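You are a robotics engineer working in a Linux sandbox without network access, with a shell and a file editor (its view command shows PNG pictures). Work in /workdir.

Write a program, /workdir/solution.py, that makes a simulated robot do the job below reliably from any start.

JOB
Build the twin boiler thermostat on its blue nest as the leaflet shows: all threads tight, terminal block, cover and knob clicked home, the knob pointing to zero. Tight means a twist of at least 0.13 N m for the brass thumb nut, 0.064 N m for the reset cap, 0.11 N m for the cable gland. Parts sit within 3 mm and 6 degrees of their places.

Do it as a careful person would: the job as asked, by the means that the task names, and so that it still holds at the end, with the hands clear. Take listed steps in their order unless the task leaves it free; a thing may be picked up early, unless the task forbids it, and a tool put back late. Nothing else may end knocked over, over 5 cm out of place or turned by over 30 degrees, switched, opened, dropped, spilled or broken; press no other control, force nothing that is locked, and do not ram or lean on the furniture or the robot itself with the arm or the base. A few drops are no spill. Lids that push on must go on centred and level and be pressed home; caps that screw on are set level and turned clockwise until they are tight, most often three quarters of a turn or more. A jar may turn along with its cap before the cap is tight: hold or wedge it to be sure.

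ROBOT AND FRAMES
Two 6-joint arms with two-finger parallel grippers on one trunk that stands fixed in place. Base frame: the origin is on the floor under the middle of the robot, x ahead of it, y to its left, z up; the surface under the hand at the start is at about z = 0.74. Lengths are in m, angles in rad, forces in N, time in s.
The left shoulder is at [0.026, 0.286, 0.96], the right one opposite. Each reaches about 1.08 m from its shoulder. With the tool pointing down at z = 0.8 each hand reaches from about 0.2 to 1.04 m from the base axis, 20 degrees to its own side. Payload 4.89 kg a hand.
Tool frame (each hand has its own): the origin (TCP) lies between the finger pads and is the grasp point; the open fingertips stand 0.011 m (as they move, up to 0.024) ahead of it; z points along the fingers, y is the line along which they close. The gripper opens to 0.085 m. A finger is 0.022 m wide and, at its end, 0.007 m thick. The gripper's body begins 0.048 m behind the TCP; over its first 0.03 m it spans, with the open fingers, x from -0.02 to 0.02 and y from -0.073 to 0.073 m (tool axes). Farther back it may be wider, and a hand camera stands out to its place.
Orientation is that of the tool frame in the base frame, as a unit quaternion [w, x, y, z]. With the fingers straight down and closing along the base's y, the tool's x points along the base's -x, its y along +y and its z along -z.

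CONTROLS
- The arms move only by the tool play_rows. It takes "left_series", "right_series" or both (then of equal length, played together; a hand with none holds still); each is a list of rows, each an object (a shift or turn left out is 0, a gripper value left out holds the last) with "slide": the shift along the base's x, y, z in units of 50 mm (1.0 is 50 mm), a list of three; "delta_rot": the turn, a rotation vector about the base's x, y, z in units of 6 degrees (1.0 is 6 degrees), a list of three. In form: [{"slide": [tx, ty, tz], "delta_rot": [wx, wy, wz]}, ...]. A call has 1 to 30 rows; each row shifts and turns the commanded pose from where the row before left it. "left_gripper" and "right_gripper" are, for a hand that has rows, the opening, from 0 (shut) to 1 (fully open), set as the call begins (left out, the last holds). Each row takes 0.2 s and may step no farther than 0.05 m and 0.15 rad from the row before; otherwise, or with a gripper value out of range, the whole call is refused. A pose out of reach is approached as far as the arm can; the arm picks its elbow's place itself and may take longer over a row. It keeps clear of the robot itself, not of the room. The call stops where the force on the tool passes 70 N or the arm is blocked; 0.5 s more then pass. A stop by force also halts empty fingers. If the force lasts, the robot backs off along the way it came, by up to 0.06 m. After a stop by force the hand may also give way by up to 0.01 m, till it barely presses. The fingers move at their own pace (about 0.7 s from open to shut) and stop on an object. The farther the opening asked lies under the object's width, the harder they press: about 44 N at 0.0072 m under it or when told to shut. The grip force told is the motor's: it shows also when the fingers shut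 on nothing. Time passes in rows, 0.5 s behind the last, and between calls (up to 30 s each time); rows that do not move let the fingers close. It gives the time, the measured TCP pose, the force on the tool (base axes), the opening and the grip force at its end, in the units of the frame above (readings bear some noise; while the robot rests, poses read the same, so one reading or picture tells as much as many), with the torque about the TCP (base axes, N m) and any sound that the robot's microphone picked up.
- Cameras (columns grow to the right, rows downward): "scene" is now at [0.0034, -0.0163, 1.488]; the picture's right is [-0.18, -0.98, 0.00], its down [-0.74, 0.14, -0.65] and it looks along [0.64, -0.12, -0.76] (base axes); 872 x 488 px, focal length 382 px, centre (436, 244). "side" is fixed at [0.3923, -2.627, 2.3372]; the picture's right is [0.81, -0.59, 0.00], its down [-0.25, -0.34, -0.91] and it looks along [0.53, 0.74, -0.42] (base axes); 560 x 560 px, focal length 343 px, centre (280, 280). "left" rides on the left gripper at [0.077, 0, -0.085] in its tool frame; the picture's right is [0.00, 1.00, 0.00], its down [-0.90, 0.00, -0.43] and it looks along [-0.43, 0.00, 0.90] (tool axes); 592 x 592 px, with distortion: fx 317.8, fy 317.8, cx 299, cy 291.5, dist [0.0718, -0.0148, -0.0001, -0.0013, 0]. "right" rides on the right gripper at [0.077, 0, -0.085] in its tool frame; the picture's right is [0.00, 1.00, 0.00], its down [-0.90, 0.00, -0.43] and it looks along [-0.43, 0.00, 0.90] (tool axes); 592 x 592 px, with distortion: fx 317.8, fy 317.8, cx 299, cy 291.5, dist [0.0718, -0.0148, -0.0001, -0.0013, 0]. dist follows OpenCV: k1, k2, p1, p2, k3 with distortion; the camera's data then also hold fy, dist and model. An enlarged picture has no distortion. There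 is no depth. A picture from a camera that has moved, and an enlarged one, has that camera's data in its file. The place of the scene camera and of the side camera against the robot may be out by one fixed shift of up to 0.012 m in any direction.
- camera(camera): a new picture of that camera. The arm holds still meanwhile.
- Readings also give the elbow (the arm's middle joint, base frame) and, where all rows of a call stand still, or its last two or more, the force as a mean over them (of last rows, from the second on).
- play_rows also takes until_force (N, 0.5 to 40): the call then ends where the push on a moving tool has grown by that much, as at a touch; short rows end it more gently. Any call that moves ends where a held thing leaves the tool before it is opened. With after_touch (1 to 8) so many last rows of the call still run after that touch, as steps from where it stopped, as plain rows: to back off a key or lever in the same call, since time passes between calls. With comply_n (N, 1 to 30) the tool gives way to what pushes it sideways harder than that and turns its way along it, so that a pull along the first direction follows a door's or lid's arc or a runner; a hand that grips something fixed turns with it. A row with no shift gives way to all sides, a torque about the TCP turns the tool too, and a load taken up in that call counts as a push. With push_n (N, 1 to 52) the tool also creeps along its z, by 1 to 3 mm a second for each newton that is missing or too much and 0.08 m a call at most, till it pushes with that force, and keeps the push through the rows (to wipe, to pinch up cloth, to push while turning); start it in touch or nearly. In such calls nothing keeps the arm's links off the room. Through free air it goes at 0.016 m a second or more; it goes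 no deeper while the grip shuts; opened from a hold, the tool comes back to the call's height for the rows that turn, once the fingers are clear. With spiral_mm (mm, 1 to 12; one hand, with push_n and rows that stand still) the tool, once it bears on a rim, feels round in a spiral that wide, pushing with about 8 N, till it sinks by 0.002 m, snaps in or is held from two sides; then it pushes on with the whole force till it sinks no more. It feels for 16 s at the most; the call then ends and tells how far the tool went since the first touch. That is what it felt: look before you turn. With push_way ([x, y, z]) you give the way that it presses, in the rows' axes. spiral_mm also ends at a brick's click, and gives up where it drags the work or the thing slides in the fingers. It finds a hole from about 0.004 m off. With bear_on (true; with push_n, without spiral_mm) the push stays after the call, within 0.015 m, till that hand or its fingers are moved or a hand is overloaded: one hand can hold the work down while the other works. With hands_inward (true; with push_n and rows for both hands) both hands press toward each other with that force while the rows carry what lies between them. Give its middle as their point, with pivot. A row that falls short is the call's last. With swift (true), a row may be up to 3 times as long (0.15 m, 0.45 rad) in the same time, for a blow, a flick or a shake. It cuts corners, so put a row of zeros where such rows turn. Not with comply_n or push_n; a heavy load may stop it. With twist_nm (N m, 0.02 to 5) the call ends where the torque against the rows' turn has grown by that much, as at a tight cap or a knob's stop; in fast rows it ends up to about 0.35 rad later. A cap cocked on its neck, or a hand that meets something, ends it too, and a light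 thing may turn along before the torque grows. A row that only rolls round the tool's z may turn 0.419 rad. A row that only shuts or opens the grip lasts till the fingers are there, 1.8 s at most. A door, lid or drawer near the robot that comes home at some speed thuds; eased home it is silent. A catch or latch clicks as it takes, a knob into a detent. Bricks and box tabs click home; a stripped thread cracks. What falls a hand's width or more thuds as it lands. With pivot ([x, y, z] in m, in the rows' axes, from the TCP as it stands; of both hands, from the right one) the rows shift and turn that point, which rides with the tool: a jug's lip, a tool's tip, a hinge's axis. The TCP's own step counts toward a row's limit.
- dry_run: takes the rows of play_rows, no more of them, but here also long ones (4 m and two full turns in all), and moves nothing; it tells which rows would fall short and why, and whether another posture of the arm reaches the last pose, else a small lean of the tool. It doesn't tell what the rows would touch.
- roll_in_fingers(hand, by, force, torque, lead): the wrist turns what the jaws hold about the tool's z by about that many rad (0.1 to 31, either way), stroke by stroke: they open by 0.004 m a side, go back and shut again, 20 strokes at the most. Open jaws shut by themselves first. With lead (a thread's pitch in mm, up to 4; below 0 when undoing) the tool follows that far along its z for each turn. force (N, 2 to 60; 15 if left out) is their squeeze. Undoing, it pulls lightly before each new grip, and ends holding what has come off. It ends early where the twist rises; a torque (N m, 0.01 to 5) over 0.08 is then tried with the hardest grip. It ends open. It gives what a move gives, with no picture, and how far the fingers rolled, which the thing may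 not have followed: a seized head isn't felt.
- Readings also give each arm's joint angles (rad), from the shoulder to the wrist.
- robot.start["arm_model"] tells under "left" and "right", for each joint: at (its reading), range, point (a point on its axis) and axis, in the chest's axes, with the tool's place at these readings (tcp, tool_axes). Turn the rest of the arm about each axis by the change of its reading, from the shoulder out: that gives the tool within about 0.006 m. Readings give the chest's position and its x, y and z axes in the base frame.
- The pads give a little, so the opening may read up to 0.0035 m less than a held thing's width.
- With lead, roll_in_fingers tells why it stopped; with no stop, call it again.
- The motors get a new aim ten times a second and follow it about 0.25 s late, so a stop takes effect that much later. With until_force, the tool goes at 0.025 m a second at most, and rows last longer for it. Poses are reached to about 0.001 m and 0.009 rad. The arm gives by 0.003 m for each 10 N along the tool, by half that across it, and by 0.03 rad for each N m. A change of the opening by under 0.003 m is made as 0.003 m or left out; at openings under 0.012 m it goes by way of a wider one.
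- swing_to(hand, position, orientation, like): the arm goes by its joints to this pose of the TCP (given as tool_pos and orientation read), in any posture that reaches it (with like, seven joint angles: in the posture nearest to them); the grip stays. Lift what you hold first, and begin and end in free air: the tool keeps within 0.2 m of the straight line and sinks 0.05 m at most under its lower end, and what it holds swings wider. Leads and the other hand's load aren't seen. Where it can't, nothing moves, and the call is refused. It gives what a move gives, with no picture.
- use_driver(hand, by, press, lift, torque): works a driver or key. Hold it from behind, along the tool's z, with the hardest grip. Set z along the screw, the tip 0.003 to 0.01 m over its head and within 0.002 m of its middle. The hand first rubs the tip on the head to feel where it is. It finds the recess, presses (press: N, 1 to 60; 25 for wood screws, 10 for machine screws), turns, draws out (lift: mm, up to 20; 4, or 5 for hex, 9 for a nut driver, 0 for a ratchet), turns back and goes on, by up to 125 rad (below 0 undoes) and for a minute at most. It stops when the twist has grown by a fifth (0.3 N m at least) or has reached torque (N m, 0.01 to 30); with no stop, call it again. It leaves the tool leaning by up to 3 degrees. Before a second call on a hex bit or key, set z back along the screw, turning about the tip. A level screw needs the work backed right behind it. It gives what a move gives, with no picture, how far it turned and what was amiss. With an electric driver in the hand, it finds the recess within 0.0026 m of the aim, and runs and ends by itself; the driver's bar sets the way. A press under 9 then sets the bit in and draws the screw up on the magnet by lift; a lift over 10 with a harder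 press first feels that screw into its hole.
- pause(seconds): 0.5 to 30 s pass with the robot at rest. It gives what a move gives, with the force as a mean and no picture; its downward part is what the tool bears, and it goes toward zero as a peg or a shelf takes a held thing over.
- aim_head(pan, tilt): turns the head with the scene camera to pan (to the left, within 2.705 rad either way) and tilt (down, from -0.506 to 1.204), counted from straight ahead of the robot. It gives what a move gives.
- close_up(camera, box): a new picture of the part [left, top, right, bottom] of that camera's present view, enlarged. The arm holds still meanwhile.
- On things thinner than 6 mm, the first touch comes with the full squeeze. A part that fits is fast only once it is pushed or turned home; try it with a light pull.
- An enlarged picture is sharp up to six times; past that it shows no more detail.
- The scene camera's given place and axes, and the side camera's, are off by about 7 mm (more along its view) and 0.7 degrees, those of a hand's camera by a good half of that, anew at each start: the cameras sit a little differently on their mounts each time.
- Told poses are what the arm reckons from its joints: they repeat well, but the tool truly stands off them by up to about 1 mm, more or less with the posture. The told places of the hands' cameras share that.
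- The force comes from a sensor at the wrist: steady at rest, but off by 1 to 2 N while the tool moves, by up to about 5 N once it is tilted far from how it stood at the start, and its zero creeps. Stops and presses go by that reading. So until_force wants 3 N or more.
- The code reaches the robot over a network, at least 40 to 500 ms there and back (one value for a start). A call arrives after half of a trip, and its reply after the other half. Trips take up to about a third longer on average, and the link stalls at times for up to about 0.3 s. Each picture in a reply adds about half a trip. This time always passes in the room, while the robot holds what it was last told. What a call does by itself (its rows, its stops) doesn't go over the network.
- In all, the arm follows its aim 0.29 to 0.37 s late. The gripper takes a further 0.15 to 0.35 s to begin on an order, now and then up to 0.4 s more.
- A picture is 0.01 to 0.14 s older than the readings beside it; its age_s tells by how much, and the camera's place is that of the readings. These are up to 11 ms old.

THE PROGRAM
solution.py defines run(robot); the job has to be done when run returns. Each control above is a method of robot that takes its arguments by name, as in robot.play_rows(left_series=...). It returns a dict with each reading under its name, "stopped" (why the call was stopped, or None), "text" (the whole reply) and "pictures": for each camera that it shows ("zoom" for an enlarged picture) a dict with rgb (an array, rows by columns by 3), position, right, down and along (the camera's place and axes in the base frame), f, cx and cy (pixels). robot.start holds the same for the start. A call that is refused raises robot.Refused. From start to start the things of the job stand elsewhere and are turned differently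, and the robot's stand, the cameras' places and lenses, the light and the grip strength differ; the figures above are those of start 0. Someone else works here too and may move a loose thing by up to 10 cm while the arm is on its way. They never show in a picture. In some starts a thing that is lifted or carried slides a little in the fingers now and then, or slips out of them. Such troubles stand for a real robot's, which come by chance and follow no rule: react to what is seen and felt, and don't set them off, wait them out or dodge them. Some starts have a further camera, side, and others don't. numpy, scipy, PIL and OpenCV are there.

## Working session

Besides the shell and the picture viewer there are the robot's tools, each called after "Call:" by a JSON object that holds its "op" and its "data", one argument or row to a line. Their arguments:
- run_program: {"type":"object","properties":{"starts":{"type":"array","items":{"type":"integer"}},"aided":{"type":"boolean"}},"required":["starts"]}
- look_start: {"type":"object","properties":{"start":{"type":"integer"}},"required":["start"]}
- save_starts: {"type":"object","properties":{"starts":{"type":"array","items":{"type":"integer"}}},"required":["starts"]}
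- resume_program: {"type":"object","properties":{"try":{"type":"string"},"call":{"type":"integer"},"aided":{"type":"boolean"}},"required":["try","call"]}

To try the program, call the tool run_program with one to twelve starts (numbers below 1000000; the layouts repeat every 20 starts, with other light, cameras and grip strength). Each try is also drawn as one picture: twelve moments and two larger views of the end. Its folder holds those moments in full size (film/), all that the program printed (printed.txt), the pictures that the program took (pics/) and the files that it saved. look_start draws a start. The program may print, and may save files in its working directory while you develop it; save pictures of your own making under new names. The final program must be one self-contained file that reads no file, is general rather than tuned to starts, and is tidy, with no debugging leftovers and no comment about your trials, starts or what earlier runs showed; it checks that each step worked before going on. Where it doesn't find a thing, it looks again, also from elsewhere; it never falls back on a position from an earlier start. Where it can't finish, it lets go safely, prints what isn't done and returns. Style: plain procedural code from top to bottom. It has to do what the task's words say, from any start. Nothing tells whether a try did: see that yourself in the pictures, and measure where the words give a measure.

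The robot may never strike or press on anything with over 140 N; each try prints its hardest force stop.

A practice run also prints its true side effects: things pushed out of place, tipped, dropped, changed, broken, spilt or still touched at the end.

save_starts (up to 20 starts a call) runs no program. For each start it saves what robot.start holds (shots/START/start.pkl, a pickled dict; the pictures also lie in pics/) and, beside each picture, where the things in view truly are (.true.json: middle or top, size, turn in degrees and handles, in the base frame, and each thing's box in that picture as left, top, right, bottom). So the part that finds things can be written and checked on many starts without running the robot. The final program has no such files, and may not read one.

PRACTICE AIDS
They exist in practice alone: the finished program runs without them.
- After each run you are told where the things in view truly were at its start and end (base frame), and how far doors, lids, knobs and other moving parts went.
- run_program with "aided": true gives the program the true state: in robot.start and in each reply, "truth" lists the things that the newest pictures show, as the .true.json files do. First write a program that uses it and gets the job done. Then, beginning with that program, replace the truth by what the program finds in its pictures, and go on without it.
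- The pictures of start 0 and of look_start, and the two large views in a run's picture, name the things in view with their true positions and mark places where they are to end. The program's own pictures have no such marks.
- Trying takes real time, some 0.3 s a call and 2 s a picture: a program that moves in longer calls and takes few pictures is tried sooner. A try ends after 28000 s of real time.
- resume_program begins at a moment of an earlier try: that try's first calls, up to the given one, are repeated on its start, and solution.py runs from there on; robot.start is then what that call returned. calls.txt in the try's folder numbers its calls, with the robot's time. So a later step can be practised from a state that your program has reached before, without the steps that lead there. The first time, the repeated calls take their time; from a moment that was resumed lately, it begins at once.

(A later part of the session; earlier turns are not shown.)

```bash
cd /workdir; cat src/10_geometry.py src/20_models.py src/25_kinds.py
```

```text
import cv2
import numpy as np
from functools import lru_cache
from itertools import product
from scipy.spatial import cKDTree
from scipy.spatial.transform import Rotation
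from types import SimpleNamespace

# ---------------------------------------------------------------- rigid motions

MM = 0.001
UP = np.array([0.0, 0.0, 1.0])


def unit(v):
    v = np.asarray(v, float)
    return v / np.maximum(np.linalg.norm(v, axis=-1, keepdims=True), 1e-12)


def turn(rotvec):
    return cv2.Rodrigues(np.asarray(rotvec, float))[0]


def rotvec(rot):
    return Rotation.from_matrix(rot).as_rotvec()


def frame(rot=None, pos=(0, 0, 0)):
    pose = np.eye(4)
    if rot is not None:
        pose[:3, :3] = rot
    pose[:3, 3] = pos
    return pose


def at(x=0.0, y=0.0, z=0.0, yaw=0.0):
    """A pose from millimetres and a turn about z."""
    return frame(turn([0, 0, yaw]), (x * MM, y * MM, z * MM))


def inverse(pose):
    return frame(pose[:3, :3].T, -pose[:3, :3].T @ pose[:3, 3])


def apply(pose, points):
    return np.asarray(points) @ pose[:3, :3].T + pose[:3, 3]


def shifted(pose, shift):
    return frame(pose[:3, :3], pose[:3, 3] + shift)


def twist(x):
    return frame(turn(x[3:6]), x[:3])


def angle(a, b):
    return float(np.arccos(np.clip(unit(a) @ unit(b), -1, 1)))


def aligning(a, b):
    """The least rotation that takes direction a to direction b."""
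    axis = np.cross(a, b)
    if np.linalg.norm(axis) < 1e-9:
        axis = np.cross(a, [0.6, 0.8, 0.0]) if abs(unit(a)[2]) > 0.5 else np.cross(a, UP)
    return turn(unit(axis) * angle(a, b))


# ---------------------------------------------------------------- shapes
# A shape is a union of stacks; a stack is a pile of convex polygons (given in mm).


def stack(rings, colour, solid=True):
    return SimpleNamespace(rings=np.array(rings, float) * MM, colour=colour, solid=solid)


def box(x0, x1, y0, y1, z0, z1, colour, bevel=0.0):
    def ring(z, inset):
        a, b, c, d = x0 + inset, x1 - inset, y0 + inset, y1 - inset
        if not bevel:
            return [(a, c, z), (b, c, z), (b, d, z), (a, d, z)]
        e = bevel - 0.6 * inset
        return [(a, c + e, z), (a + e, c, z), (b - e, c, z), (b, c + e, z),
                (b, d - e, z), (b - e, d, z), (a + e, d, z), (a, d - e, z)]
    levels = [(z0, bevel), (z0 + bevel, 0), (z1 - bevel, 0), (z1, bevel)] if bevel else [(z0, 0), (z1, 0)]
    return stack([ring(*level) for level in levels], colour)


def lathe(x, y, profile, colour, sides=None, solid=True):
    """A turned body from (radius, height) pairs; with sides, a prism with its corners at that radius."""
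    n = sides or (12 if max(r for r, _ in profile) < 4.9 else 24)
    grow = 1.0 if sides else 1.0 + (np.pi / n) ** 2 / 4
    steps = np.arange(n) * 2 * np.pi / n
    return stack([[(x + grow * r * np.cos(a), y + grow * r * np.sin(a), z) for a in steps] for r, z in profile],
                 colour, solid)


def rod(x, y, radius, z0, z1, colour, sides=None):
    return lathe(x, y, [(radius, z0), (radius, z1)], colour, sides)


def bore(x, y, radius, z0, z1):
    return lathe(x, y, [(radius, z0), (radius, z1)], None, solid=False)


def stack_normals(rings):
    following = np.roll(rings, -1, axis=1)
    return unit(np.cross(following[1:] - rings[:-1], rings[1:] - following[:-1]))


def stack_edges(part):
    """Ends of each edge and the normals of the two faces that meet in it."""
    rings, sides = part.rings, stack_normals(part.rings) * (1 if part.solid else -1)
    cap = np.tile(UP, (1, rings.shape[1], 1))
    faces = np.concatenate([-cap, sides, cap])
    edges = np.stack([rings, np.roll(rings, -1, axis=1), faces[:-1], faces[1:]], axis=2).reshape(-1, 4, 3)
    if not part.solid:
        return edges
    ribs = np.stack([rings[:-1], rings[1:], np.roll(sides, 1, axis=1), sides], axis=2).reshape(-1, 4, 3)
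    return np.concatenate([edges, ribs])


def stack_slabs(part):
    """The stack's convex layers as (bounding planes, corners, colour)."""
    slabs = []
    for low, high, normals in zip(part.rings, part.rings[1:], stack_normals(part.rings)):
        if high[0, 2] - low[0, 2] > 0.05 * MM:
            planes = np.tile([0.0, 0.0, 1.0, -high[0, 2]], (26, 1))
            planes[1] = [0.0, 0.0, -1.0, low[0, 2]]
            planes[2:2 + len(low)] = np.column_stack([normals, -np.sum(normals * low, axis=1)])
            slabs.append((planes, np.concatenate([low, high]), part.colour))
    return slabs


def stack_skin(part, step, rng):
    """Points strewn evenly over the stack's surface, with their normals."""
    rings = np.concatenate([np.broadcast_to(part.rings[:1].mean(axis=1), part.rings[:1].shape), part.rings,
                            np.broadcast_to(part.rings[-1:].mean(axis=1), part.rings[:1].shape)])
    following = np.roll(rings, -1, axis=1)
    corners = np.concatenate([np.stack([rings[:-1], following[:-1], following[1:]], axis=2),
                              np.stack([rings[:-1], following[1:], rings[1:]], axis=2)]).reshape(-1, 3, 3)
    normals = np.cross(corners[:, 1] - corners[:, 0], corners[:, 2] - corners[:, 0])
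    area = np.cumsum(np.linalg.norm(normals, axis=1) / 2)
    count = int(area[-1] / step ** 2) + 1
    chosen = np.searchsorted(area, (np.arange(count) + 0.5) * area[-1] / count)
    return np.einsum('nk,nkj->nj', rng.dirichlet([1, 1, 1], count), corners[chosen]), unit(normals[chosen])


def shape(step, *parts):
    """Edge samples, surface samples and convex layers of a model, sampled every step millimetres."""
    step *= MM
    edges = np.concatenate([stack_edges(part) for part in parts])
    length = np.linalg.norm(edges[:, 1] - edges[:, 0], axis=1)
    count = np.ceil(length / step + 1e-6).astype(int)
    index = np.repeat(np.arange(len(edges)), count)
    share = np.concatenate([(np.arange(n) + 0.5) / n for n in count])[:, None]
    planes, slabs, paints = zip(*[slab for part in parts if part.solid for slab in stack_slabs(part)])
    corners = np.concatenate(slabs)
    model = SimpleNamespace(
        step=step, index=index, share=share, low=corners.min(axis=0), high=corners.max(axis=0),
        points=edges[index, 0] * (1 - share) + edges[index, 1] * share,
        tangents=unit(edges[index, 1] - edges[index, 0]), faces=edges[index, 2:], weights=(length / count / step)[index],
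        sharp=np.sum(edges[index, 2] * edges[index, 3], axis=1) < 0.6,
        planes=np.array(planes), slabs=slabs, paints=paints, corners=corners, templates={},
        centres=np.array([c.mean(axis=0) for c in slabs]),
        radii=np.array([np.linalg.norm(c - c.mean(axis=0), axis=1).max() for c in slabs]))
    model.middle = (model.low + model.high) / 2
    model.radius = np.linalg.norm(corners - model.middle, axis=1).max()
    rng = np.random.default_rng(0)
    skins = [(*stack_skin(part, step, rng), part.colour) for part in parts if part.solid]
    skin, normals = np.concatenate([s[0] for s in skins]), np.concatenate([s[1] for s in skins])
    colours = np.concatenate([[s[2]] * len(s[0]) for s in skins])
    keep = clearance(model, skin + 0.2 * MM * normals, MM) > 0
    for part in parts:
        if not part.solid:
            low, high = part.rings[0].mean(axis=0), part.rings[-1].mean(axis=0)
            wide = np.linalg.norm(part.rings[0, 0] - low)
            keep &= (np.linalg.norm(skin[:, :2] - low[:2], axis=1) > wide) | (skin[:, 2] < low[2] - 0.1 * MM) \
                | (skin[:, 2] > high[2] + 0.1 * MM)
    model.skin, model.normals, model.colours = skin[keep], normals[keep], colours[keep]
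    model.cloud = np.concatenate([model.skin, model.points[model.sharp]])
    return model


def squared_distances(a, b):
    return np.sum(a * a, axis=1)[:, None] - 2 * a @ b.T + np.sum(b * b, axis=1)


def clearance(model, points, limit):
    """Distance of each point from the model, negative inside, at most limit."""
    result = np.full(len(points), limit, float)
    near = np.flatnonzero(np.all((points > model.low - limit) & (points < model.high + limit), axis=1))
    i, s = np.nonzero(squared_distances(points[near], model.centres) < (model.radii + limit) ** 2)
    planes = model.planes[s]
    depth = np.einsum('nkj,nj->nk', planes[..., :3], points[near[i]]) + planes[..., 3]
    np.minimum.at(result, near[i], depth.max(axis=1))
    return result


def hidden(model, points, eye, shrink=0.3 * MM):
    """Which points the model hides from the eye; all in the model's frame."""
    way = points - eye
    far = np.linalg.norm(way, axis=1)
    way /= far[:, None]
    centres = model.centres - eye
    along = way @ centres.T
    i, s = np.nonzero((np.sum(centres ** 2, axis=1) - along ** 2 < model.radii ** 2)
                      & (along - model.radii < far[:, None]))
    outside = (model.planes[..., :3] @ eye + model.planes[..., 3] + shrink)[s]
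    slope = np.einsum('nkj,nj->nk', model.planes[s, :, :3], way[i]) + 1e-12
    crossing = -outside / slope
    enter = np.where(slope < 0, crossing, 0).max(axis=1)
    leave = np.where(slope > 0, crossing, far[i, None]).min(axis=1)
    result = np.zeros(len(points), bool)
    result[i[enter < np.minimum(leave, far[i])]] = True
    return result


# ---------------------------------------------------------------- fixtures and parts, in millimetres


def peg(x, y, radius, z0, z1, colour):
    return lathe(x, y, [(radius, z0), (radius, z1 - radius), (radius / 2, z1)], colour)


def bolts(z, *places):
    return [part for x, y in places for part in (rod(x, y, 5, z, z + 0.8, 'steel'), rod(x, y, 3.9, z + 0.8, z + 3.6, 'steel'))]


def wedge(depth, height):
    return stack([[(-212, y, z), (212, y, z), (212, depth - y, z), (-212, depth - y, z)]
                  for y, z in ((0, 0), (0.53 * height, height))], 'paper')


def rest_block(inner, outer):
    return shape(2, box(-inner, inner, -7, 7, 0, 2.5, 'cream'), *bolts(2.5, (8 - inner, 0), (inner - 8, 0)),
                 *[box(a, b, -18, 18, 0, 10, 'cream', 0.8) for a, b in ((-outer, -inner), (inner, outer))])


NEST = shape(2.5, box(-108.1, 108.1, -38.5, 38.5, 0, 8.2, 'blue', 0.8), box(-85.9, -62.1, -25.8, 25.8, 7, 72, 'blue', 0.8),
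             box(38.1, 81.8, -25.8, 25.8, 7, 72, 'blue', 0.8), peg(-76, 17, 2.45, 72, 81, 'steel'),
             peg(50, -18, 2.45, 72, 81, 'steel'), *bolts(8, (-100, -28), (-100, 28), (100, -28), (100, 28)))
RACK = shape(2.5, box(-70, 70, -20.1, 20.1, 60.3, 72, 'cream'), bore(-35, 0, 4.8, 60.3, 72), bore(35, 0, 4.8, 60.3, 72),
             box(-70, -62, -20.1, 20.1, 0, 60.3, 'cream'), box(62, 70, -20.1, 20.1, 0, 60.3, 'cream'),
             box(-84, -70, -9, 9, 0, 2.6, 'steel'), box(70, 84, -9, 9, 0, 2.6, 'steel'), *bolts(2.6, (-78, 0), (78, 0)))
PIN_CUPS = shape(2, box(-18.2, 18.2, -50.2, 50.2, 0, 2.5, 'cream'), *[rod(0, y, 8.85, 2.5, 25, 'cream') for y in (-25, 25)],
                 *[bore(0, y, 2.85, 10, 25) for y in (-25, 25)], *bolts(2.5, (0, -43), (0, 43)))
GLAND_RING = shape(1.5, box(-13.2, 13.2, -26.2, 26.2, 0, 2.3, 'cream'), rod(0, 0, 10.8, 2.3, 10.7, 'cream'),
                   bore(0, 0, 6.1, 2.3, 10.7), *bolts(2.3, (0, -19), (0, 19)))
SPRING_PEGS = shape(2, box(-50.2, 50.2, -14.2, 14.2, 0, 2.8, 'cream'), *[peg(x, 0, 1.8, 2.8, 9.5, 'steel') for x in (-25, 25)],
                    *bolts(2.8, (-42, 0), (42, 0)))
LEAFLET = shape(6, wedge(280, 262))
LEAFLET_FOOT = shape(4, wedge(40, 25), box(-240, 240, -25, 30, -1, 0, 'bench'))
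BACK_PANEL = shape(12, box(-640, 640, 485, 500, 0, 700, 'cream'))
BENCH_FRONT = -0.21
WHOLE_BENCH = np.array([-0.62, BENCH_FRONT]), np.array([0.62, 0.4])
FIXTURES = {'nest': (NEST, at()), 'rack': (RACK, at(-235, 80)), 'pin cups': (PIN_CUPS, at(-385, -50)),
            'gland ring': (GLAND_RING, at(325, -125)), 'spring pegs': (SPRING_PEGS, at(215, -30)),
            'bridge rest': (rest_block(36, 44), at(10, -125)), 'chassis rest': (rest_block(56, 64), at(-240, -125))}

SWITCHES, POSTS = (-36, 12), (-72, 48)
CHASSIS = shape(
    2, box(-88, 88, -29, 29, 0, 4, 'steel'), bore(-76, 17, 2.7, 0, 4), bore(50, -18, 2.7, 0, 4),
    *[part for x in SWITCHES for part in (rod(x, 0, 9.4, 4, 7, 'steel'), bore(x, 0, 6.2, 6.8, 7))],
    *[rod(x + dx, y, 3.1, 4, 19.5, 'steel') for x in SWITCHES for dx in (-16, 16) for y in (-18, 18)],
    *[peg(x + dx, 18, 1.9, 19.5, 33.8, 'steel') for x in SWITCHES for dx in (-16, 16)],
    *[part for x in POSTS for part in (rod(x, 0, 3.85, 4, 54.2, 'steel'), peg(x, 0, 2.5, 54.2, 66, 'brass'))],
    *[box(x - 0.8, x + 0.8, -15, 15, 4, 5, 'steel') for x in (61.4, 80.6)],
    *[box(x - 5, x + 5, y - 1.2, y + 1.2, 4, 8.5, 'steel') for x in (-64, 64) for y in (-24.8, 24.8)],
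    *[box(x - 1.2, x + 1.2, -8, 8, 4, 8.5, 'steel') for x in (-83.8, 83.8)])
SENSOR = shape(1.5, lathe(0, 0, [(1.3, 0), (2.6, 4), (2.6, 39.3), (1, 42), (1, 58.7)], 'copper'),
               lathe(0, 0, [(2.45, 58.7), (3.8, 60.8), (3.8, 66.5)], 'brass'),
               rod(0, 0, 18, 66.5, 73.7, 'steel'), rod(0, 0, 3.7, 73.7, 76, 'steel'))
DECK = shape(1.5, box(-22, 22, -24, 24, 0, 10, 'cream'), bore(0, 0, 2.9, 0, 10),
             *[part for s in (-1, 1) for part in (bore(16 * s, 18, 2.3, 0, 10), rod(16 * s, 0, 3.5, 10, 18.2, 'cream'),
                                                  box(11 * s - 3, 11 * s + 3, -22, -11, 10, 10.8, 'brass'),
                                                  rod(11 * s, -16.5, 2.5, 10.8, 11.4, 'dark'))],
             peg(-16, 0, 1.93, 18.2, 26, 'steel'), peg(16, 0, 1.93, 18.2, 31, 'green'))
PIN = shape(0.8, lathe(0, 0, [(1.2, 0), (2.45, 1.9), (2.45, 13.1)], 'red'), rod(0, 0, 5.8, 13.1, 20.8, 'red'))
BLADE = shape(1, box(-22, 22, -8.5, 8.5, 0, 1.3, 'copper'), box(-22, 22, -8.5, -7.1, 1.3, 8.2, 'copper'),
              box(-22, 22, 7.1, 8.5, 1.3, 8.2, 'copper'), rod(0, 0, 2.7, 1.3, 2.6, 'steel'),
              bore(-16, 0, 2.8, 0, 1.3), bore(16, 0, 2.8, 0, 1.3))
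SPRING = shape(0.8, rod(0, 0, 4.8, 0, 13.3, 'green'), bore(0, 0, 3.65, 0, 13.3))
TERMINAL = shape(1.2, box(-8, 8, -20, 20, 0, 15.6, 'blue', 1), *[rod(0, y, 3.3, 15.6, 16.2, 'dark') for y in (-15, -5, 5, 15)])
BRIDGE = shape(1.5, box(-70, 70, -15.6, 15.6, 0, 2.2, 'steel'), bore(-60, 0, 2.95, 0, 2.2), bore(60, 0, 2.95, 0, 2.2),
               box(-40, 40, -15.6, -13.6, 2.2, 8.3, 'steel'), box(-40, 40, 13.6, 15.6, 2.2, 8.3, 'steel'),
               rod(-24, 0, 5.85, 2.2, 7.8, 'brass', 6), peg(-24, 0, 2.9, 7.8, 37, 'brass'),
               rod(24, 0, 5.85, 2.2, 7.8, 'steel', 6), peg(24, 0, 2.85, 7.8, 30, 'red'))
NUT = shape(1, lathe(0, 0, [(8.8, 0), (9.85, 1.5), (9.85, 10.2)], 'brass'), bore(0, 0, 2.8, 0, 10.2))
COVER = shape(2.5, box(-88, 88, -29, 29, 69, 71.2, 'grey'), box(-88, 88, -29, -27, 0, 69, 'grey'), box(-88, 88, 27, 29, 0, 69, 'grey'),
              box(-88, -86, -27, 27, 0, 69, 'grey'), box(86, 88, -27, 27, 0, 69, 'grey'),
              rod(-36, 0, 15, 71.2, 73.6, 'grey'), bore(-36, 0, 4.3, 69, 73.6), rod(12, 0, 6.4, 71.2, 77, 'grey'),
              bore(12, 0, 4, 69, 77), bore(65, 0, 5.9, 69, 71.2))
GLAND = shape(1, lathe(0, 0, [(4.4, 0), (5.4, 1.5), (5.4, 6)], 'white'), rod(0, 0, 12.6, 6, 11, 'white', 6),
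              rod(0, 0, 8.9, 11, 14, 'white'), lathe(0, 0, [(11.4, 14), (11.4, 24.3), (8.5, 29.1)], 'white'),
              bore(0, 0, 4.4, 24.3, 29.1))
CAP = shape(1, rod(0, 0, 10.4, 0, 15.4, 'red'))
BEZEL = shape(1.2, rod(0, 0, 22, 0, 7.2, 'steel'), bore(0, 0, 15.5, 0, 7.2))
KNOB = shape(1.2, rod(0, 0, 14.15, 0, 20.9, 'dark'), box(1.9, 15, -1.3, 1.3, 20.7, 21.4, 'white'),
             box(13.5, 15, -1.3, 1.3, 1, 20.7, 'white'))


# ---------------------------------------------------------------- what is known about each kind of part


def tilted(degrees):
    """The direction, in a round part's frame, that points up when it leans by so much."""
    return np.sin(np.radians(degrees)), 0, np.cos(np.radians(degrees))


def pinch(width, x0, x1, z0, z1, aims=(0,), place=np.eye(4)):
    """Two faces that the pads can press on, across the y of place; aims are places along its x."""
    x, z = np.meshgrid(np.linspace(x0, x1, int((x1 - x0) / 2) + 1), np.linspace(z0, z1, int(z1 - z0) + 2))
    return SimpleNamespace(width=width, patch=np.column_stack([x.ravel(), 0 * x.ravel(), z.ravel()]), aims=aims, place=place)


def kind_of(name, model, turns, mark, pinches, rests=((0, 0, 1),), lean=0.0, flips=(), stands=((0, 0, 1),), holders=()):
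    """turns: in how many ways it is the same about its z. mark: colour, size and places of what gives it away in a picture.
    rests, lean: how it is likely to lie. flips: turns that look much alike. stands, holders: where it can be put down."""
    colour, size, *points = mark
    return SimpleNamespace(name=name, model=model, round=turns == ROUND, mark=(colour, size * MM, np.array(points) * MM),
                           turns=np.array([at(yaw=2 * np.pi * i / turns) for i in range(turns)]), pinches=pinches, grasps=None,
                           rests=unit(rests), lean=lean, flips=np.radians([(0, 0, 0), *flips]), stands=stands, holders=holders)


DEBUG = False
ROUND, END_FOR_END = 24, [(0, 0, 180)]
ACROSS, UPRIGHT_OR_SIDE = at(yaw=np.pi / 2), [(0, 0, 1), (1, 0, 0)]
OVER_THE_RIM = [frame(turn([side * np.pi / 2, 0, 0]), (0, 0, 35.6 * MM)) for side in (-1, 1)]
KINDS = {kind.name: kind for kind in (
    kind_of('terminal', TERMINAL, 2, ('blue', 14, (0, 0, 8)), [pinch(40, -7, 7, 1, 14.6), pinch(16, -19, 19, 1, 14.6, place=ACROSS)],
            stands=UPRIGHT_OR_SIDE),
    kind_of('cap', CAP, ROUND, ('red', 16, (0, 0, 8)), [pinch(20.8, 0, 0, 0, 15)], stands=UPRIGHT_OR_SIDE),
    kind_of('blade', BLADE, 2, ('copper', 14, (0, 0, 3)), [pinch(17, -22, 22, 0, 8.2, (0, -12, 12)), pinch(44, -8, 8, 0, 8.2, place=ACROSS)],
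            stands=[(0, 0, 1), (0, 1, 0)]),
    kind_of('pin', PIN, ROUND, ('red', 9, (0, 0, 16)), [pinch(11.6, 0, 0, 13.1, 20.8)], stands=[tilted(76)],
            holders=[('pin cups', at(0, y, 11.9)) for y in (-25, 25)]),
    kind_of('spring', SPRING, ROUND, ('green', 8, (0, 0, 7)), [pinch(9.6, 0, 0, 0, 13.3)],
            holders=[('spring pegs', at(x, 0, 2.8)) for x in (-25, 25)]),
    kind_of('nut', NUT, ROUND, ('brass', 14, (0, 0, 5)), [pinch(19.7, 0, 0, 1.5, 10.2)], stands=UPRIGHT_OR_SIDE),
    kind_of('chassis', CHASSIS, 1, ('brass', 5, (48, 0, 60)), [pinch(42.2, -20, -4, 4, 19.5, [-12])], lean=0.3, flips=END_FOR_END),
    kind_of('bridge', BRIDGE, 1, ('red', 6, (24, 0, 19)), [pinch(31.2, -40, 40, 0, 8.3, (0, -15, 15, -30, 30))], lean=0.6,
            flips=END_FOR_END),
    kind_of('cover', COVER, 1, ('grey', 45, (-40, 0, 36), (0, 0, 36), (40, 0, 36)),
            [pinch(58, -88, 88, 0, 71, (0, -30, 30, -55, 55)), *[pinch(71.2, -88, 88, 16, 29, (0, -30, 30), place) for place in OVER_THE_RIM]],
            rests=[(0, 1, 0), (0, -1, 0), (0, 0, 1)], flips=[(0, 0, 180), (180, 0, 0), (0, 180, 0)],
            stands=[(0, 0, 1), (1, 0, 0), (-1, 0, 0), (0, 1, 0), (0, -1, 0)]),
    kind_of('deck', DECK, 1, ('cream', 25, (0, 0, 7)), [pinch(48, -22, 22, 0, 10, (0, -10, 10)), pinch(44, -24, 24, 0, 10, (0, -10, 10), ACROSS)],
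            lean=0.4, flips=END_FOR_END),
    kind_of('sensor', SENSOR, ROUND, ('copper', 5, (0, 0, 10), (0, 0, 21), (0, 0, 32)), [pinch(36, 0, 0, 66.5, 73.7)],
            rests=[tilted(77)], lean=1.5, stands=[tilted(76.5)], holders=[('rack', at(x, 0, 5.5)) for x in (-35, 35)]),
    kind_of('gland', GLAND, ROUND, ('white', 18, (0, 0, 17)), [pinch(22.8, 0, 0, 14, 24.3)], rests=[tilted(91)], lean=0.7,
            flips=[(0, 0, 20), (0, 0, 40)], stands=[tilted(91)], holders=[('gland ring', at(0, 0, 4.7))]),
    kind_of('knob', KNOB, 1, ('dark', 22, (0, 0, 10)), [pinch(28.3, 0, 0, 0, 20.5, place=at(yaw=yaw)) for yaw in (0, -0.6, 0.6)],
            stands=[(0, 0, 1), (1, 0, 0), (-1, 0, 0)]),
    kind_of('bezel', BEZEL, ROUND, (None, 10, (0, 0, 4)), [pinch(44, 0, 0, 0, 7.2)]))}

# The leaflet's steps: the kind of part and its seat in the frame of the chassis, which lies on the nest's towers.
ON_NEST = at(0, 0, 72)
STEPS = [('chassis', at()),
         *[('sensor', at(x, 0, -59.5)) for x in SWITCHES],
         *[('deck', at(x, 0, 19.5)) for x in SWITCHES],
         *[('pin', at(x, 0, 16.5)) for x in SWITCHES],
         *[('blade', at(x, 0, 37.7)) for x in SWITCHES],
         *[('spring', at(x + 16, 0, 39)) for x in SWITCHES],
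         ('terminal', at(71, 0, 4)),
         ('bridge', at(-12, 0, 54.2)),
         *[('nut', at(x, 0, 56.4)) for x in POSTS],
         ('cover', at(0, 0, 4)),
         ('gland', at(65, 0, 69.2)),
         ('cap', at(12, 0, 75.2)),
         ('bezel', at(-36, 0, 75.2)),
         ('knob', at(-36, 0, 77.6, np.pi))]
COUNTS = {'deck': 2, 'sensor': 2, 'blade': 2, 'pin': 2, 'spring': 2, 'nut': 2}
```

```bash
cd /workdir; cat src/30_edges.py src/40_arm.py
```

```text
# ---------------------------------------------------------------- fitting models to the edges in pictures


def make_view(picture, camera):
    told = frame(np.column_stack([picture['right'], picture['down'], picture['along']]), picture['position'])
    return SimpleNamespace(rgb=picture['rgb'], f=picture['f'], centre=np.array([picture['cx'], picture['cy']]) - 0.5,
                           told=told, camera=camera, blockers=[], cache={}, whole=None)


def eye_pose(view):
    return view.told @ MOUNT_ERROR[view.camera]


def pixels(view, local):
    """Pixel places of points given in the camera's frame."""
    return view.centre + view.f * local[..., :2] / np.maximum(local[..., 2:], 1e-3)


def inside(view, uv, margin=2.0):
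    return np.all((uv > margin) & (uv < np.array(view.rgb.shape[1::-1]) - 1 - margin), axis=-1)


def lookup(image, uv):
    return cv2.remap(image, np.ascontiguousarray(uv, np.float32), None, cv2.INTER_LINEAR,
                     borderMode=cv2.BORDER_REPLICATE)


def gradients(view, blur):
    """Per pixel, the colour change as a structure tensor (xx - yy, 2 xy, xx + yy), in grey levels per edge."""
    if blur not in view.cache:
        soft = cv2.GaussianBlur(view.rgb.astype(np.float32), (0, 0), blur)
        gain = np.hypot(blur, 1.0) * 2.5 / 8 / np.sqrt((soft.mean(axis=2, keepdims=True) + 30) / 110)
        gx, gy = (cv2.Sobel(soft, cv2.CV_32F, i, 1 - i) * gain for i in (1, 0))
        xx, yy, xy = (gx * gx).mean(axis=2), (gy * gy).mean(axis=2), (gx * gy).mean(axis=2)
        view.cache[blur] = np.dstack([xx - yy, 2 * xy, xx + yy]).astype(np.float32)
    return view.cache[blur]


def screened(view, model, pose, points, others):
    """Which of the model's points are hidden by itself, by the gripper or by the other things."""
    eye, world, result = eye_pose(view)[:3, 3], apply(pose, points), np.zeros(len(points), bool)
    middle = apply(pose, model.middle) - eye
    for other, place in [(model, pose), *view.blockers, *others]:
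        centre = place[:3, :3] @ other.middle + place[:3, 3] - eye
        apart = centre - middle * min(max(centre @ middle / (middle @ middle), 0), 1)
        if apart @ apart < (other.radius + model.radius) ** 2 and not result.all():
            back = inverse(place)
            result[~result] = hidden(other, apply(back, world[~result]), apply(back, eye))
    return result


def unblocked(view, model, pose, points, others):
    """Which of the model's points lie in the picture and are hidden by nothing."""
    seen = inside(view, pixels(view, apply(inverse(eye_pose(view)) @ pose, points)))
    seen[seen] = ~screened(view, model, pose, points[seen], others)
    return seen


def facing_edges(model, eye):
    """The edge samples that are an outline or a sharp crease as seen from the eye (in the model's frame)."""
    front = np.einsum('nkj,nj->nk', model.faces, eye - model.points) > 0
    return np.flatnonzero((front[:, 0] != front[:, 1]) | (model.sharp & front[:, 0]))


def edge_normals(view, local, points, tangents):
    uv = pixels(view, apply(local, points))
    along = (pixels(view, apply(local, points + 0.1 * MM * tangents)) - uv) / (0.1 * MM)
    return uv, unit(along[:, ::-1] * [1, -1]), np.linalg.norm(along, axis=1)


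def match_edges(view, model, pose, reach, others=()):
    """For each visible edge sample, the picture's edges that lie within reach across it."""
    local = inverse(eye_pose(view)) @ pose
    chosen = facing_edges(model, inverse(local)[:3, 3])
    full = model.weights[chosen].sum()
    chosen = chosen[unblocked(view, model, pose, model.points[chosen], others)]
    if len(chosen) < 8:
        return None
    points = model.points[chosen]
    uv, normals, stretch = edge_normals(view, local, points, model.tangents[chosen])
    scale = view.f / apply(local, model.middle)[2]
    step = max(reach * scale / 12, 0.4)
    offsets = np.arange(-13, 14) * step
    tensor = lookup(gradients(view, 0.8 if step < 0.9 else 1.5 if step < 2 else 3.0),
                    uv[:, None] + offsets[None, :, None] * normals[:, None])
    across = tensor[..., 0] * (normals[:, :1] ** 2 - normals[:, 1:] ** 2) + tensor[..., 1] * 2 * normals[:, :1] * normals[:, 1:]
    profile = np.sqrt(np.maximum(1.8 * across - 0.8 * tensor[..., 2], 0))
    before, middle, after = profile[:, :-2], profile[:, 1:-1], profile[:, 2:]
    peaks = np.where((middle >= before) & (middle > after), middle, 0)
    places = offsets[1:-1] + step * np.clip(0.5 * (after - before) / np.maximum(2 * middle - before - after, 1e-6), -0.5, 0.5)
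    best = np.argsort(-peaks, axis=1)[:, :4]
    peaks = np.take_along_axis(peaks, best, axis=1)
    return SimpleNamespace(
        view=view, chosen=chosen, full=full, points=points, normals=normals, scale=scale,
        targets=np.sum(uv * normals, axis=1)[:, None] + np.take_along_axis(places, best, axis=1),
        strength=peaks ** 2 / (peaks ** 2 + 12.0 ** 2) * (0.5 + 0.5 * peaks / (peaks[:, :1] + 1e-6)),
        weights=model.weights[chosen] * np.minimum(stretch / scale, 1))


def across_edges(match, local):
    return np.sum(pixels(match.view, apply(local, match.points)) * match.normals, axis=1)


def assign(match, now, width):
    """Soft assignment of samples to picture edges: the pull on each (m) and how far it is to be trusted."""
    off = (match.targets - now[:, None]) / match.scale
    liking = match.strength * np.exp(-0.5 * (off / max(width, 0.8 / match.scale)) ** 2)
    total = liking.sum(axis=1)
    return (liking * off).sum(axis=1) / (total + 1e-9), match.weights * total / (total + 0.25), liking.max(axis=1)


def solve(matches, locate, x, spread, width):
    """Gauss-Newton on x, where locate(x, match) is the model's pose in that match's camera and x is about zero +- spread."""
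    now = [across_edges(m, locate(x, m)) for m in matches]
    slopes = [np.column_stack([across_edges(m, locate(x + 1e-5 * e, m)) - base for e in np.eye(len(x))]) / (1e-5 * m.scale)
              for m, base in zip(matches, now)]
    change = np.zeros(len(x))
    for share in (1.0, 0.8, 0.65, 0.5, 0.5):
        lhs, rhs = np.diag(1 / spread ** 2), -(x + change) / spread ** 2
        for match, base, slope in zip(matches, now, slopes):
            pull, trust, _ = assign(match, base + slope @ change * match.scale, width * share)
            trust = trust * min(0.25, 40 / match.weights.sum()) / max(0.25 * MM, width * share, 1 / match.scale) ** 2
            lhs += slope.T @ (slope * trust[:, None])
            rhs += slope.T @ (pull * trust)
        change += np.linalg.solve(lhs, rhs)
    return x + change


def edge_score(matches, locate, width=0.4 * MM):
    """The share of the visible edges that the pictures bear out."""
    found = sum(m.weights @ assign(m, across_edges(m, locate(m)), width)[2] for m in matches)
    return found / max(sum(m.weights.sum() for m in matches), 0.3 * matches[0].full)


def fit_group(things, pivot, views, reach, spread, others=()):
    """The motion that brings rigidly joined things onto the pictures' edges, and how well they then agree.
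    spread holds the doubt in their given poses, along and about the pivot's axes."""
    spread, x, tails = np.asarray(spread, float), np.zeros(6), [inverse(pivot) @ pose for _, pose in things]

    def locate(values, match):
        return match.head @ twist(values) @ match.tail

    while True:
        moved, matches = [(model, pivot @ twist(x) @ tail) for (model, _), tail in zip(things, tails)], []
        for view, (i, (model, pose)) in product(views, enumerate(moved)):
            match = match_edges(view, model, pose, reach, [*others, *moved[:i], *moved[i + 1:]])
            if match:
                match.head, match.tail = inverse(eye_pose(view)) @ pivot, tails[i]
                matches.append(match)
        if not matches:
            return np.eye(4), 0.0
        x = solve(matches, locate, x, spread, reach / 2.2)
        if reach < 0.8 * MM:
            return pivot @ twist(x) @ inverse(pivot), edge_score(matches, lambda m: locate(x, m))
        reach /= 2


def fit_pose(model, pose, views, reach, spread, others=()):
    """A pose refined on the pictures' edges, and how well they bear it out."""
    motion, score = fit_group([(model, pose)], frame(pos=apply(pose, model.middle)), views, reach, spread, others)
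    return motion @ pose, score


# ---------------------------------------------------------------- the arms

SIDE = {'left': 1, 'right': -1}
UPPER_ARM, FOREARM, WRIST_OFFSET, WRIST_DROP, TOOL_LENGTH = 0.425, 0.392, 0.134, 0.1, 0.242
ARM_RADIUS, FULL_GAP = 0.06, 85.0
DOWN = np.diag([-1.0, 1.0, -1.0])
CAMERA_MOUNT = frame(turn([0, -np.radians(25.5), 0]) @ turn([0, 0, np.pi / 2]), (0.077, 0, -0.085))
MOUNT_ERROR = {'scene': np.eye(4), 'left': np.eye(4), 'right': np.eye(4)}

cell = SimpleNamespace(robot=None, reading={}, table=0.74, nest=None, fixtures={}, parts=[], walls=[], held=None,
                       working=None, drift={hand: np.zeros(3) for hand in SIDE}, offset={hand: np.zeros(3) for hand in SIDE})


def arm_base(hand):
    return np.array([0.06, 0.42 * SIDE[hand], 0.96])


def dot(a, b):
    return np.sum(a * b, axis=-1)


def posture(hand, tools):
    """For a stack of tool poses: joint angles, whether the arm gets there, and balls that cover its forearm and wrist."""
    side, x, z = SIDE[hand], tools[:, :3, 0], tools[:, :3, 2]
    wrist = tools[:, :3, 3] - TOOL_LENGTH * z - arm_base(hand)
    reach = np.hypot(wrist[:, 0], wrist[:, 1])
    pan = np.arctan2(wrist[:, 1], wrist[:, 0]) + side * np.arcsin(np.minimum(WRIST_OFFSET / reach, 1))
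    out = np.column_stack([np.cos(pan), np.sin(pan), 0 * pan])
    across = np.cross(UP, out)
    drop = unit(np.cross(z, across))
    knuckle = wrist - WRIST_DROP * drop
    bend = (dot(knuckle, out) ** 2 + knuckle[:, 2] ** 2 - UPPER_ARM ** 2 - FOREARM ** 2) / (2 * UPPER_ARM * FOREARM)
    elbow = np.arccos(np.clip(bend, -1, 1))
    lift = np.arctan2(dot(knuckle, out), knuckle[:, 2]) - np.arctan2(FOREARM * np.sin(elbow), UPPER_ARM + FOREARM * np.cos(elbow))
    pitch, lean = np.arctan2(-drop[:, 2], dot(drop, out)), np.arcsin(np.clip(dot(z, across), -1, 1))
    roll = np.arctan2(dot(np.cross(-drop, x), z), -dot(drop, x))
    able = (bend < 0.95) & (elbow < 2.65) & (reach > 0.25) & (np.abs(roll) < 2.9) & (np.abs(lean) < 1.15) & (np.abs(pitch) < 1.35)
    forearm = out * np.sin(lift + elbow)[:, None] + UP * np.cos(lift + elbow)[:, None]
    balls = [wrist + k * z for k in (-0.01, 0.04, 0.08)] + [knuckle + k * side * across for k in (0, 0.06, 0.135)] \
        + [knuckle + 0.127 * side * across - k * forearm for k in (0.08, 0.16, 0.24)] + [(wrist + knuckle) / 2]
    return np.column_stack([pan, lift, elbow, pitch, lean, roll]), able, np.stack(balls, axis=1) + arm_base(hand)


def tool_axes(joints):
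    """The tool's orientations for a stack of joint angles."""
    angles = np.column_stack([joints[:, 0], joints[:, 3], joints[:, 4], -joints[:, 5]])
    return (Rotation.from_euler('ZYX', angles[:, :3]) * Rotation.from_euler('z', angles[:, 3:])).as_matrix() @ DOWN


def fingertip(gap):
    """How far the fingertips stand ahead of the tool's origin at this opening (mm)."""
    return np.sqrt(57.15 ** 2 - (gap / 2 - 6) ** 2) - 32.95


def gripper_boxes(gap, closed=None):
    """Boxes (x0, x1, y0, y1, z0, z1 in mm) over one half of the gripper, as it closes from gap to closed."""
    closed = gap if closed is None else closed
    inner, outer, tip = closed / 2, gap / 2, max(fingertip(gap), fingertip(closed))
    return np.array([[-11, 11, inner, outer + 7.5, tip - 40, tip],
                     [-8, 8, inner + 7, outer + 14, tip - 40, tip - 5.5],
                     [-15, 15, max(inner - 2, 0), outer + 23, tip - 54, tip - 36],
                     [-19.5, 19.5, max(inner - 12, 0), min(outer + 38, 74), -60, tip - 44],
                     [-15, 15, 20, min(outer + 54, 75), -60, tip - 56],
                     [-20, 20, 0, 75, -102, -48],
                     [-38, 38, 0, 38, -150, -98],
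                     [-58, -35, 0, 22, -120, -82],
                     [30, 66, 0, 12, -140, -100],
                     [64, 99, 0, 17, -122, -84]])


@lru_cache(maxsize=None)
def gripper_shape(gap, count=None):
    return shape(16, *[box(x0, x1, *sorted((s * y0, s * y1)), z0, z1, 'dark')
                       for x0, x1, y0, y1, z0, z1 in gripper_boxes(gap)[:count] for s in (-1, 1)])


def order(name, **arguments):
    """One call to the robot; its readings are kept."""
    reply = getattr(cell.robot, name)(**arguments)
    cell.reading.update({key: value for key, value in reply.items() if key.startswith(tuple(SIDE))})
    return reply


def tool(hand):
    """The tool's pose, brought in line with the place last told for its camera."""
    w, x, y, z = cell.reading[hand + '_orientation']
    return frame(Rotation.from_quat([x, y, z, w]).as_matrix(), cell.reading[hand + '_tool_pos'] + cell.drift[hand])


def finger_gap(hand):
    return cell.reading[hand + '_finger_gap'] / MM


def play(hand, poses, gap=None, **options):
    """Take the tool through these poses, one to a row. Tells whether it got to the last."""
    poses = [tool(hand)] + list(poses)
    rows = [{'slide': ((b[:3, 3] - a[:3, 3]) / 0.05).tolist(),
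             'delta_rot': (np.degrees(rotvec(b[:3, :3] @ a[:3, :3].T)) / 6).tolist()} for a, b in zip(poses, poses[1:])]
    if gap is not None:
        options[hand + '_gripper'] = float(np.clip(gap / FULL_GAP, 0, 1))
    for first in range(0, len(rows), 30):
        stopped = order('play_rows', **{hand + '_series': rows[first:first + 30]}, **options)['stopped']
        error = inverse(poses[min(first + 30, len(rows))]) @ tool(hand)
        if stopped or np.linalg.norm(error[:3, 3]) > 5 * MM or np.linalg.norm(rotvec(error[:3, :3])) > 0.06:
            return False
    return True


def line(start, goal, step=0.045):
    shift, swing = goal[:3, 3] - start[:3, 3], rotvec(goal[:3, :3] @ start[:3, :3].T)
    count = int(max(np.linalg.norm(shift) / step, np.linalg.norm(swing) / 0.14)) + 1
    return [frame(turn(swing * k) @ start[:3, :3], start[:3, 3] + shift * k) for k in np.arange(1, count + 1) / count]


def move(hand, goal, step=0.045, gap=None, **options):
    return play(hand, line(tool(hand), goal, step), gap, **options)


def set_gap(hand, gap):
    return play(hand, [tool(hand)], gap)


# ---------------------------------------------------------------- travelling over the bench

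GRID, GRID_CORNER, GRID_SIZE = 0.005, np.array([-0.2, -1.4]), np.array([400, 560])
LOWEST_FLIGHT = 0.075


def obstacles(*ignored):
    """Everything known to stand on the bench, as (model, pose) pairs."""
    loose = [(part.kind.model, part.pose) for part in cell.parts
             if part.pose is not None and part is not cell.held and not any(part is other for other in ignored)]
    return list(cell.fixtures.values()) + cell.walls + loose


def grid_index(points):
    index = np.clip(((points[..., :2] - GRID_CORNER) / GRID).astype(int), 0, GRID_SIZE - 1)
    return index[..., 0], index[..., 1]


def skylines(things, margin):
    """Height maps of these things, widened for the hand and for the arm."""
    heights = np.full(GRID_SIZE, cell.table, np.float32)
    for model, pose in things:
        points = apply(pose, model.cloud)
        np.maximum.at(heights, grid_index(points), points[:, 2])
    sizes = [2 * round(width / GRID) + 1 for width in (margin, margin + ARM_RADIUS)]
    return [cv2.dilate(heights, cv2.getStructuringElement(cv2.MORPH_ELLIPSE, (n, n))) for n in sizes]


def hand_points(hand, gap):
    """Points over the gripper and what it holds, in the tool's frame."""
    points = gripper_shape(round(gap)).cloud
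    if cell.held is not None and cell.held.hand == hand:
        cloud = cell.held.kind.model.cloud
        points = np.concatenate([points, apply(cell.held.in_hand, cloud[::len(cloud) // 300 + 1])])
    return points


def lift_needed(hand, poses, points, maps, margin, floor):
    """How far each pose has to rise to clear the height maps by the margin and stay above the floor."""
    balls = posture(hand, poses)[2]
    world = points @ poses[:, :3, :3].transpose(0, 2, 1) + poses[:, None, :3, 3]
    for_hand = np.maximum(maps[0][grid_index(world)] + margin, floor) - world[..., 2]
    for_arm = maps[1][grid_index(balls)] + margin + ARM_RADIUS - balls[..., 2]
    return np.maximum(np.maximum(for_hand.max(axis=1), for_arm.max(axis=1)), 0)


def sweep(hand, start, goal):
    """Poses close together along a straight line, with the wrist's joints turning evenly."""
    first, last = posture(hand, np.array([start, goal]))[0]
    count = int(max(np.linalg.norm(goal[:3, 3] - start[:3, 3]) / 0.012, np.abs(last - first)[[0, 3, 4, 5]].sum() / 0.04)) + 2
    share = np.linspace(0, 1, count)[:, None]
    poses = np.tile(np.eye(4), (count, 1, 1))
    poses[:, :3, :3] = tool_axes(first + share * (last - first))
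    poses[:, :3, 3] = start[:3, 3] + share * (goal[:3, 3] - start[:3, 3])
    return poses


def arch(heights):
    """The lowest profile over these heights that has no dip."""
    return np.minimum(np.maximum.accumulate(heights), np.maximum.accumulate(heights[::-1])[::-1])


def in_rows(poses, step):
    """Thin dense poses out to rows that gather speed and slow down again."""
    turns = np.einsum('nij,nij->n', poses[1:, :3, :3], poses[:-1, :3, :3])
    effort = np.maximum(np.linalg.norm(np.diff(poses[:, :3, 3], axis=0), axis=1) / step,
                        np.arccos(np.clip((turns - 1) / 2, -1, 1)) / 0.14)
    done = np.concatenate([[0], np.cumsum(effort + 1e-9)])
    steps = np.ones(int(done[-1]) + 2)
    steps[[0, -1]] = 0.5
    rows = []
    for place in np.interp(np.cumsum(steps) / steps.sum() * done[-1], done, np.arange(len(poses))):
        index = min(int(place), len(poses) - 2)
        a, b, share = poses[index], poses[index + 1], place - index
        rows.append(frame(turn(share * rotvec(b[:3, :3] @ a[:3, :3].T)) @ a[:3, :3], a[:3, 3] + share * (b[:3, 3] - a[:3, 3])))
    return rows


def route(hand, start, goal, gap):
    """Rows up from start, over everything on the bench, and down to goal; None if there is no way."""
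    maps, points = skylines(obstacles(), 0.02), hand_points(hand, gap)
    middle = (start[:3, 3] + goal[:3, 3]) / 2
    nearer = middle - 0.15 * unit((middle - arm_base(hand)) * [1, 1, 0])
    detours = ([], [frame(start[:3, :3], goal[:3, 3])], [frame(goal[:3, :3], start[:3, 3])],
               [frame(start[:3, :3], nearer), frame(goal[:3, :3], nearer)])
    ways = []
    for detour in detours:
        stops = [start, *detour, goal]
        poses = np.concatenate([sweep(hand, a, b) for a, b in zip(stops, stops[1:])])
        poses[:, 2, 3] = arch(poses[:, 2, 3] + lift_needed(hand, poses, points, maps, 0.02, cell.table + LOWEST_FLIGHT))
        joints, able, _ = posture(hand, poses)
        if (able | (joints[:, 2] > 0.15) & (joints[:, 2] < 2.8) & (np.abs(joints[:, 5]) < 3)).all():
            rows = in_rows(np.concatenate([[start], poses, [goal]]), 0.046)
            ways.append((len(rows) + 60 * poses[:, 2, 3].max(), rows))
            if poses[:, 2, 3].max() < max(start[2, 3], goal[2, 3], cell.table + 0.15) + 0.03:
                break
    return min(ways, key=lambda way: way[0])[1] if ways else None


def park_pose(hand):
    return frame(DOWN, (0.42, 0.62 * SIDE[hand], 1.1))


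def travel(hand, goal, gap=None):
    """Bring a hand to goal through free air, with the other hand out of its way. Tells whether it got there."""
    if cell.working not in (None, hand):
        idle, cell.working = cell.working, None
        travel(idle, park_pose(idle))
    cell.working = hand
    rows = route(hand, tool(hand), goal, max(finger_gap(hand), gap or 0))
    return rows is not None and play(hand, rows, gap)


# ---------------------------------------------------------------- taking pictures


def hand_picture(hand, column, row, half):
    """An enlarged picture of the hand camera's view around this pixel."""
    half = np.clip(half, 49.5, 296)
    column, row = np.clip([column, row], half, 592 - half)
    reply = order('close_up', camera=hand, box=[float(v) for v in (column - half, row - half, column + half, row + half)])
    view = make_view(reply['pictures']['zoom'], hand)
    view.told = shifted(view.told, cell.offset[hand])
    view.tool = view.told @ inverse(CAMERA_MOUNT)
    cell.drift[hand] = cell.drift[hand] + view.tool[:3, 3] - tool(hand)[:3, 3]
    view.blockers = [(gripper_shape(round(finger_gap(hand)), 6), view.tool)]
    if cell.held is not None and cell.held.hand == hand:
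        view.blockers.append((cell.held.kind.model, view.tool @ cell.held.in_hand))
    return view


def picture_of(hand, points, margin):
    """An enlarged picture that holds these points and a margin around them."""
    local = apply(inverse(tool(hand) @ CAMERA_MOUNT @ MOUNT_ERROR[hand]), points)
    depth = np.maximum(local[:, 2:], 0.02)
    slopes = np.clip(local[:, :2] / depth, -1, 1)
    uv = (299, 291.5) + 317.8 * slopes * (1 + 0.065 * np.sum(slopes ** 2, axis=1, keepdims=True))
    low, high = (uv - 317.8 * margin / depth).min(axis=0), (uv + 317.8 * margin / depth).max(axis=0)
    return hand_picture(hand, *(low + high) / 2, (high - low).max() / 2)


def viewpoint(hand, target, distance, heading, slant):
    """The tool pose whose camera sees target from that distance, looking along heading, slant away from straight down."""
    sight = turn([0, 0, heading]) @ [np.sin(slant), 0, -np.cos(slant)]
    right = turn([0, 0, heading]) @ [0, -1, 0]
    axes = np.column_stack([right, np.cross(sight, right), sight]) @ turn([-0.26, 0, 0])
    return frame(axes, target - distance * sight) @ inverse(CAMERA_MOUNT)


def good_viewpoint(hand, target, distance, heading, slant):
    """The first of some viewpoints near the one asked for that the arm gets to without touching anything."""
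    changes = [(1, 0, 0, 0), (1, 0, -0.17, 0), (1.15, 0, -0.17, 0), (1, 0.45, -0.1, 0), (1, -0.45, -0.1, 0), (0.88, 0, -0.17, 0),
               (1, 0, -0.17, 0.08), (1, 0.45, -0.1, 0.08), (1, -0.45, -0.1, 0.08), (1.3, 0, -0.3, 0)]
    home = unit((arm_base(hand) - target) * [1, 1, 0])
    poses = np.array([viewpoint(hand, target + nearer * home, distance * scale, heading + swing, slant + tip)
                      for scale, swing, tip, nearer in changes])
    clear = lift_needed(hand, poses, hand_points(hand, FULL_GAP), skylines(obstacles(), 0.02), 0.02, cell.table + LOWEST_FLIGHT) == 0
    good = np.flatnonzero(posture(hand, poses)[1] & clear)
    return poses[good[0]] if len(good) else None
```

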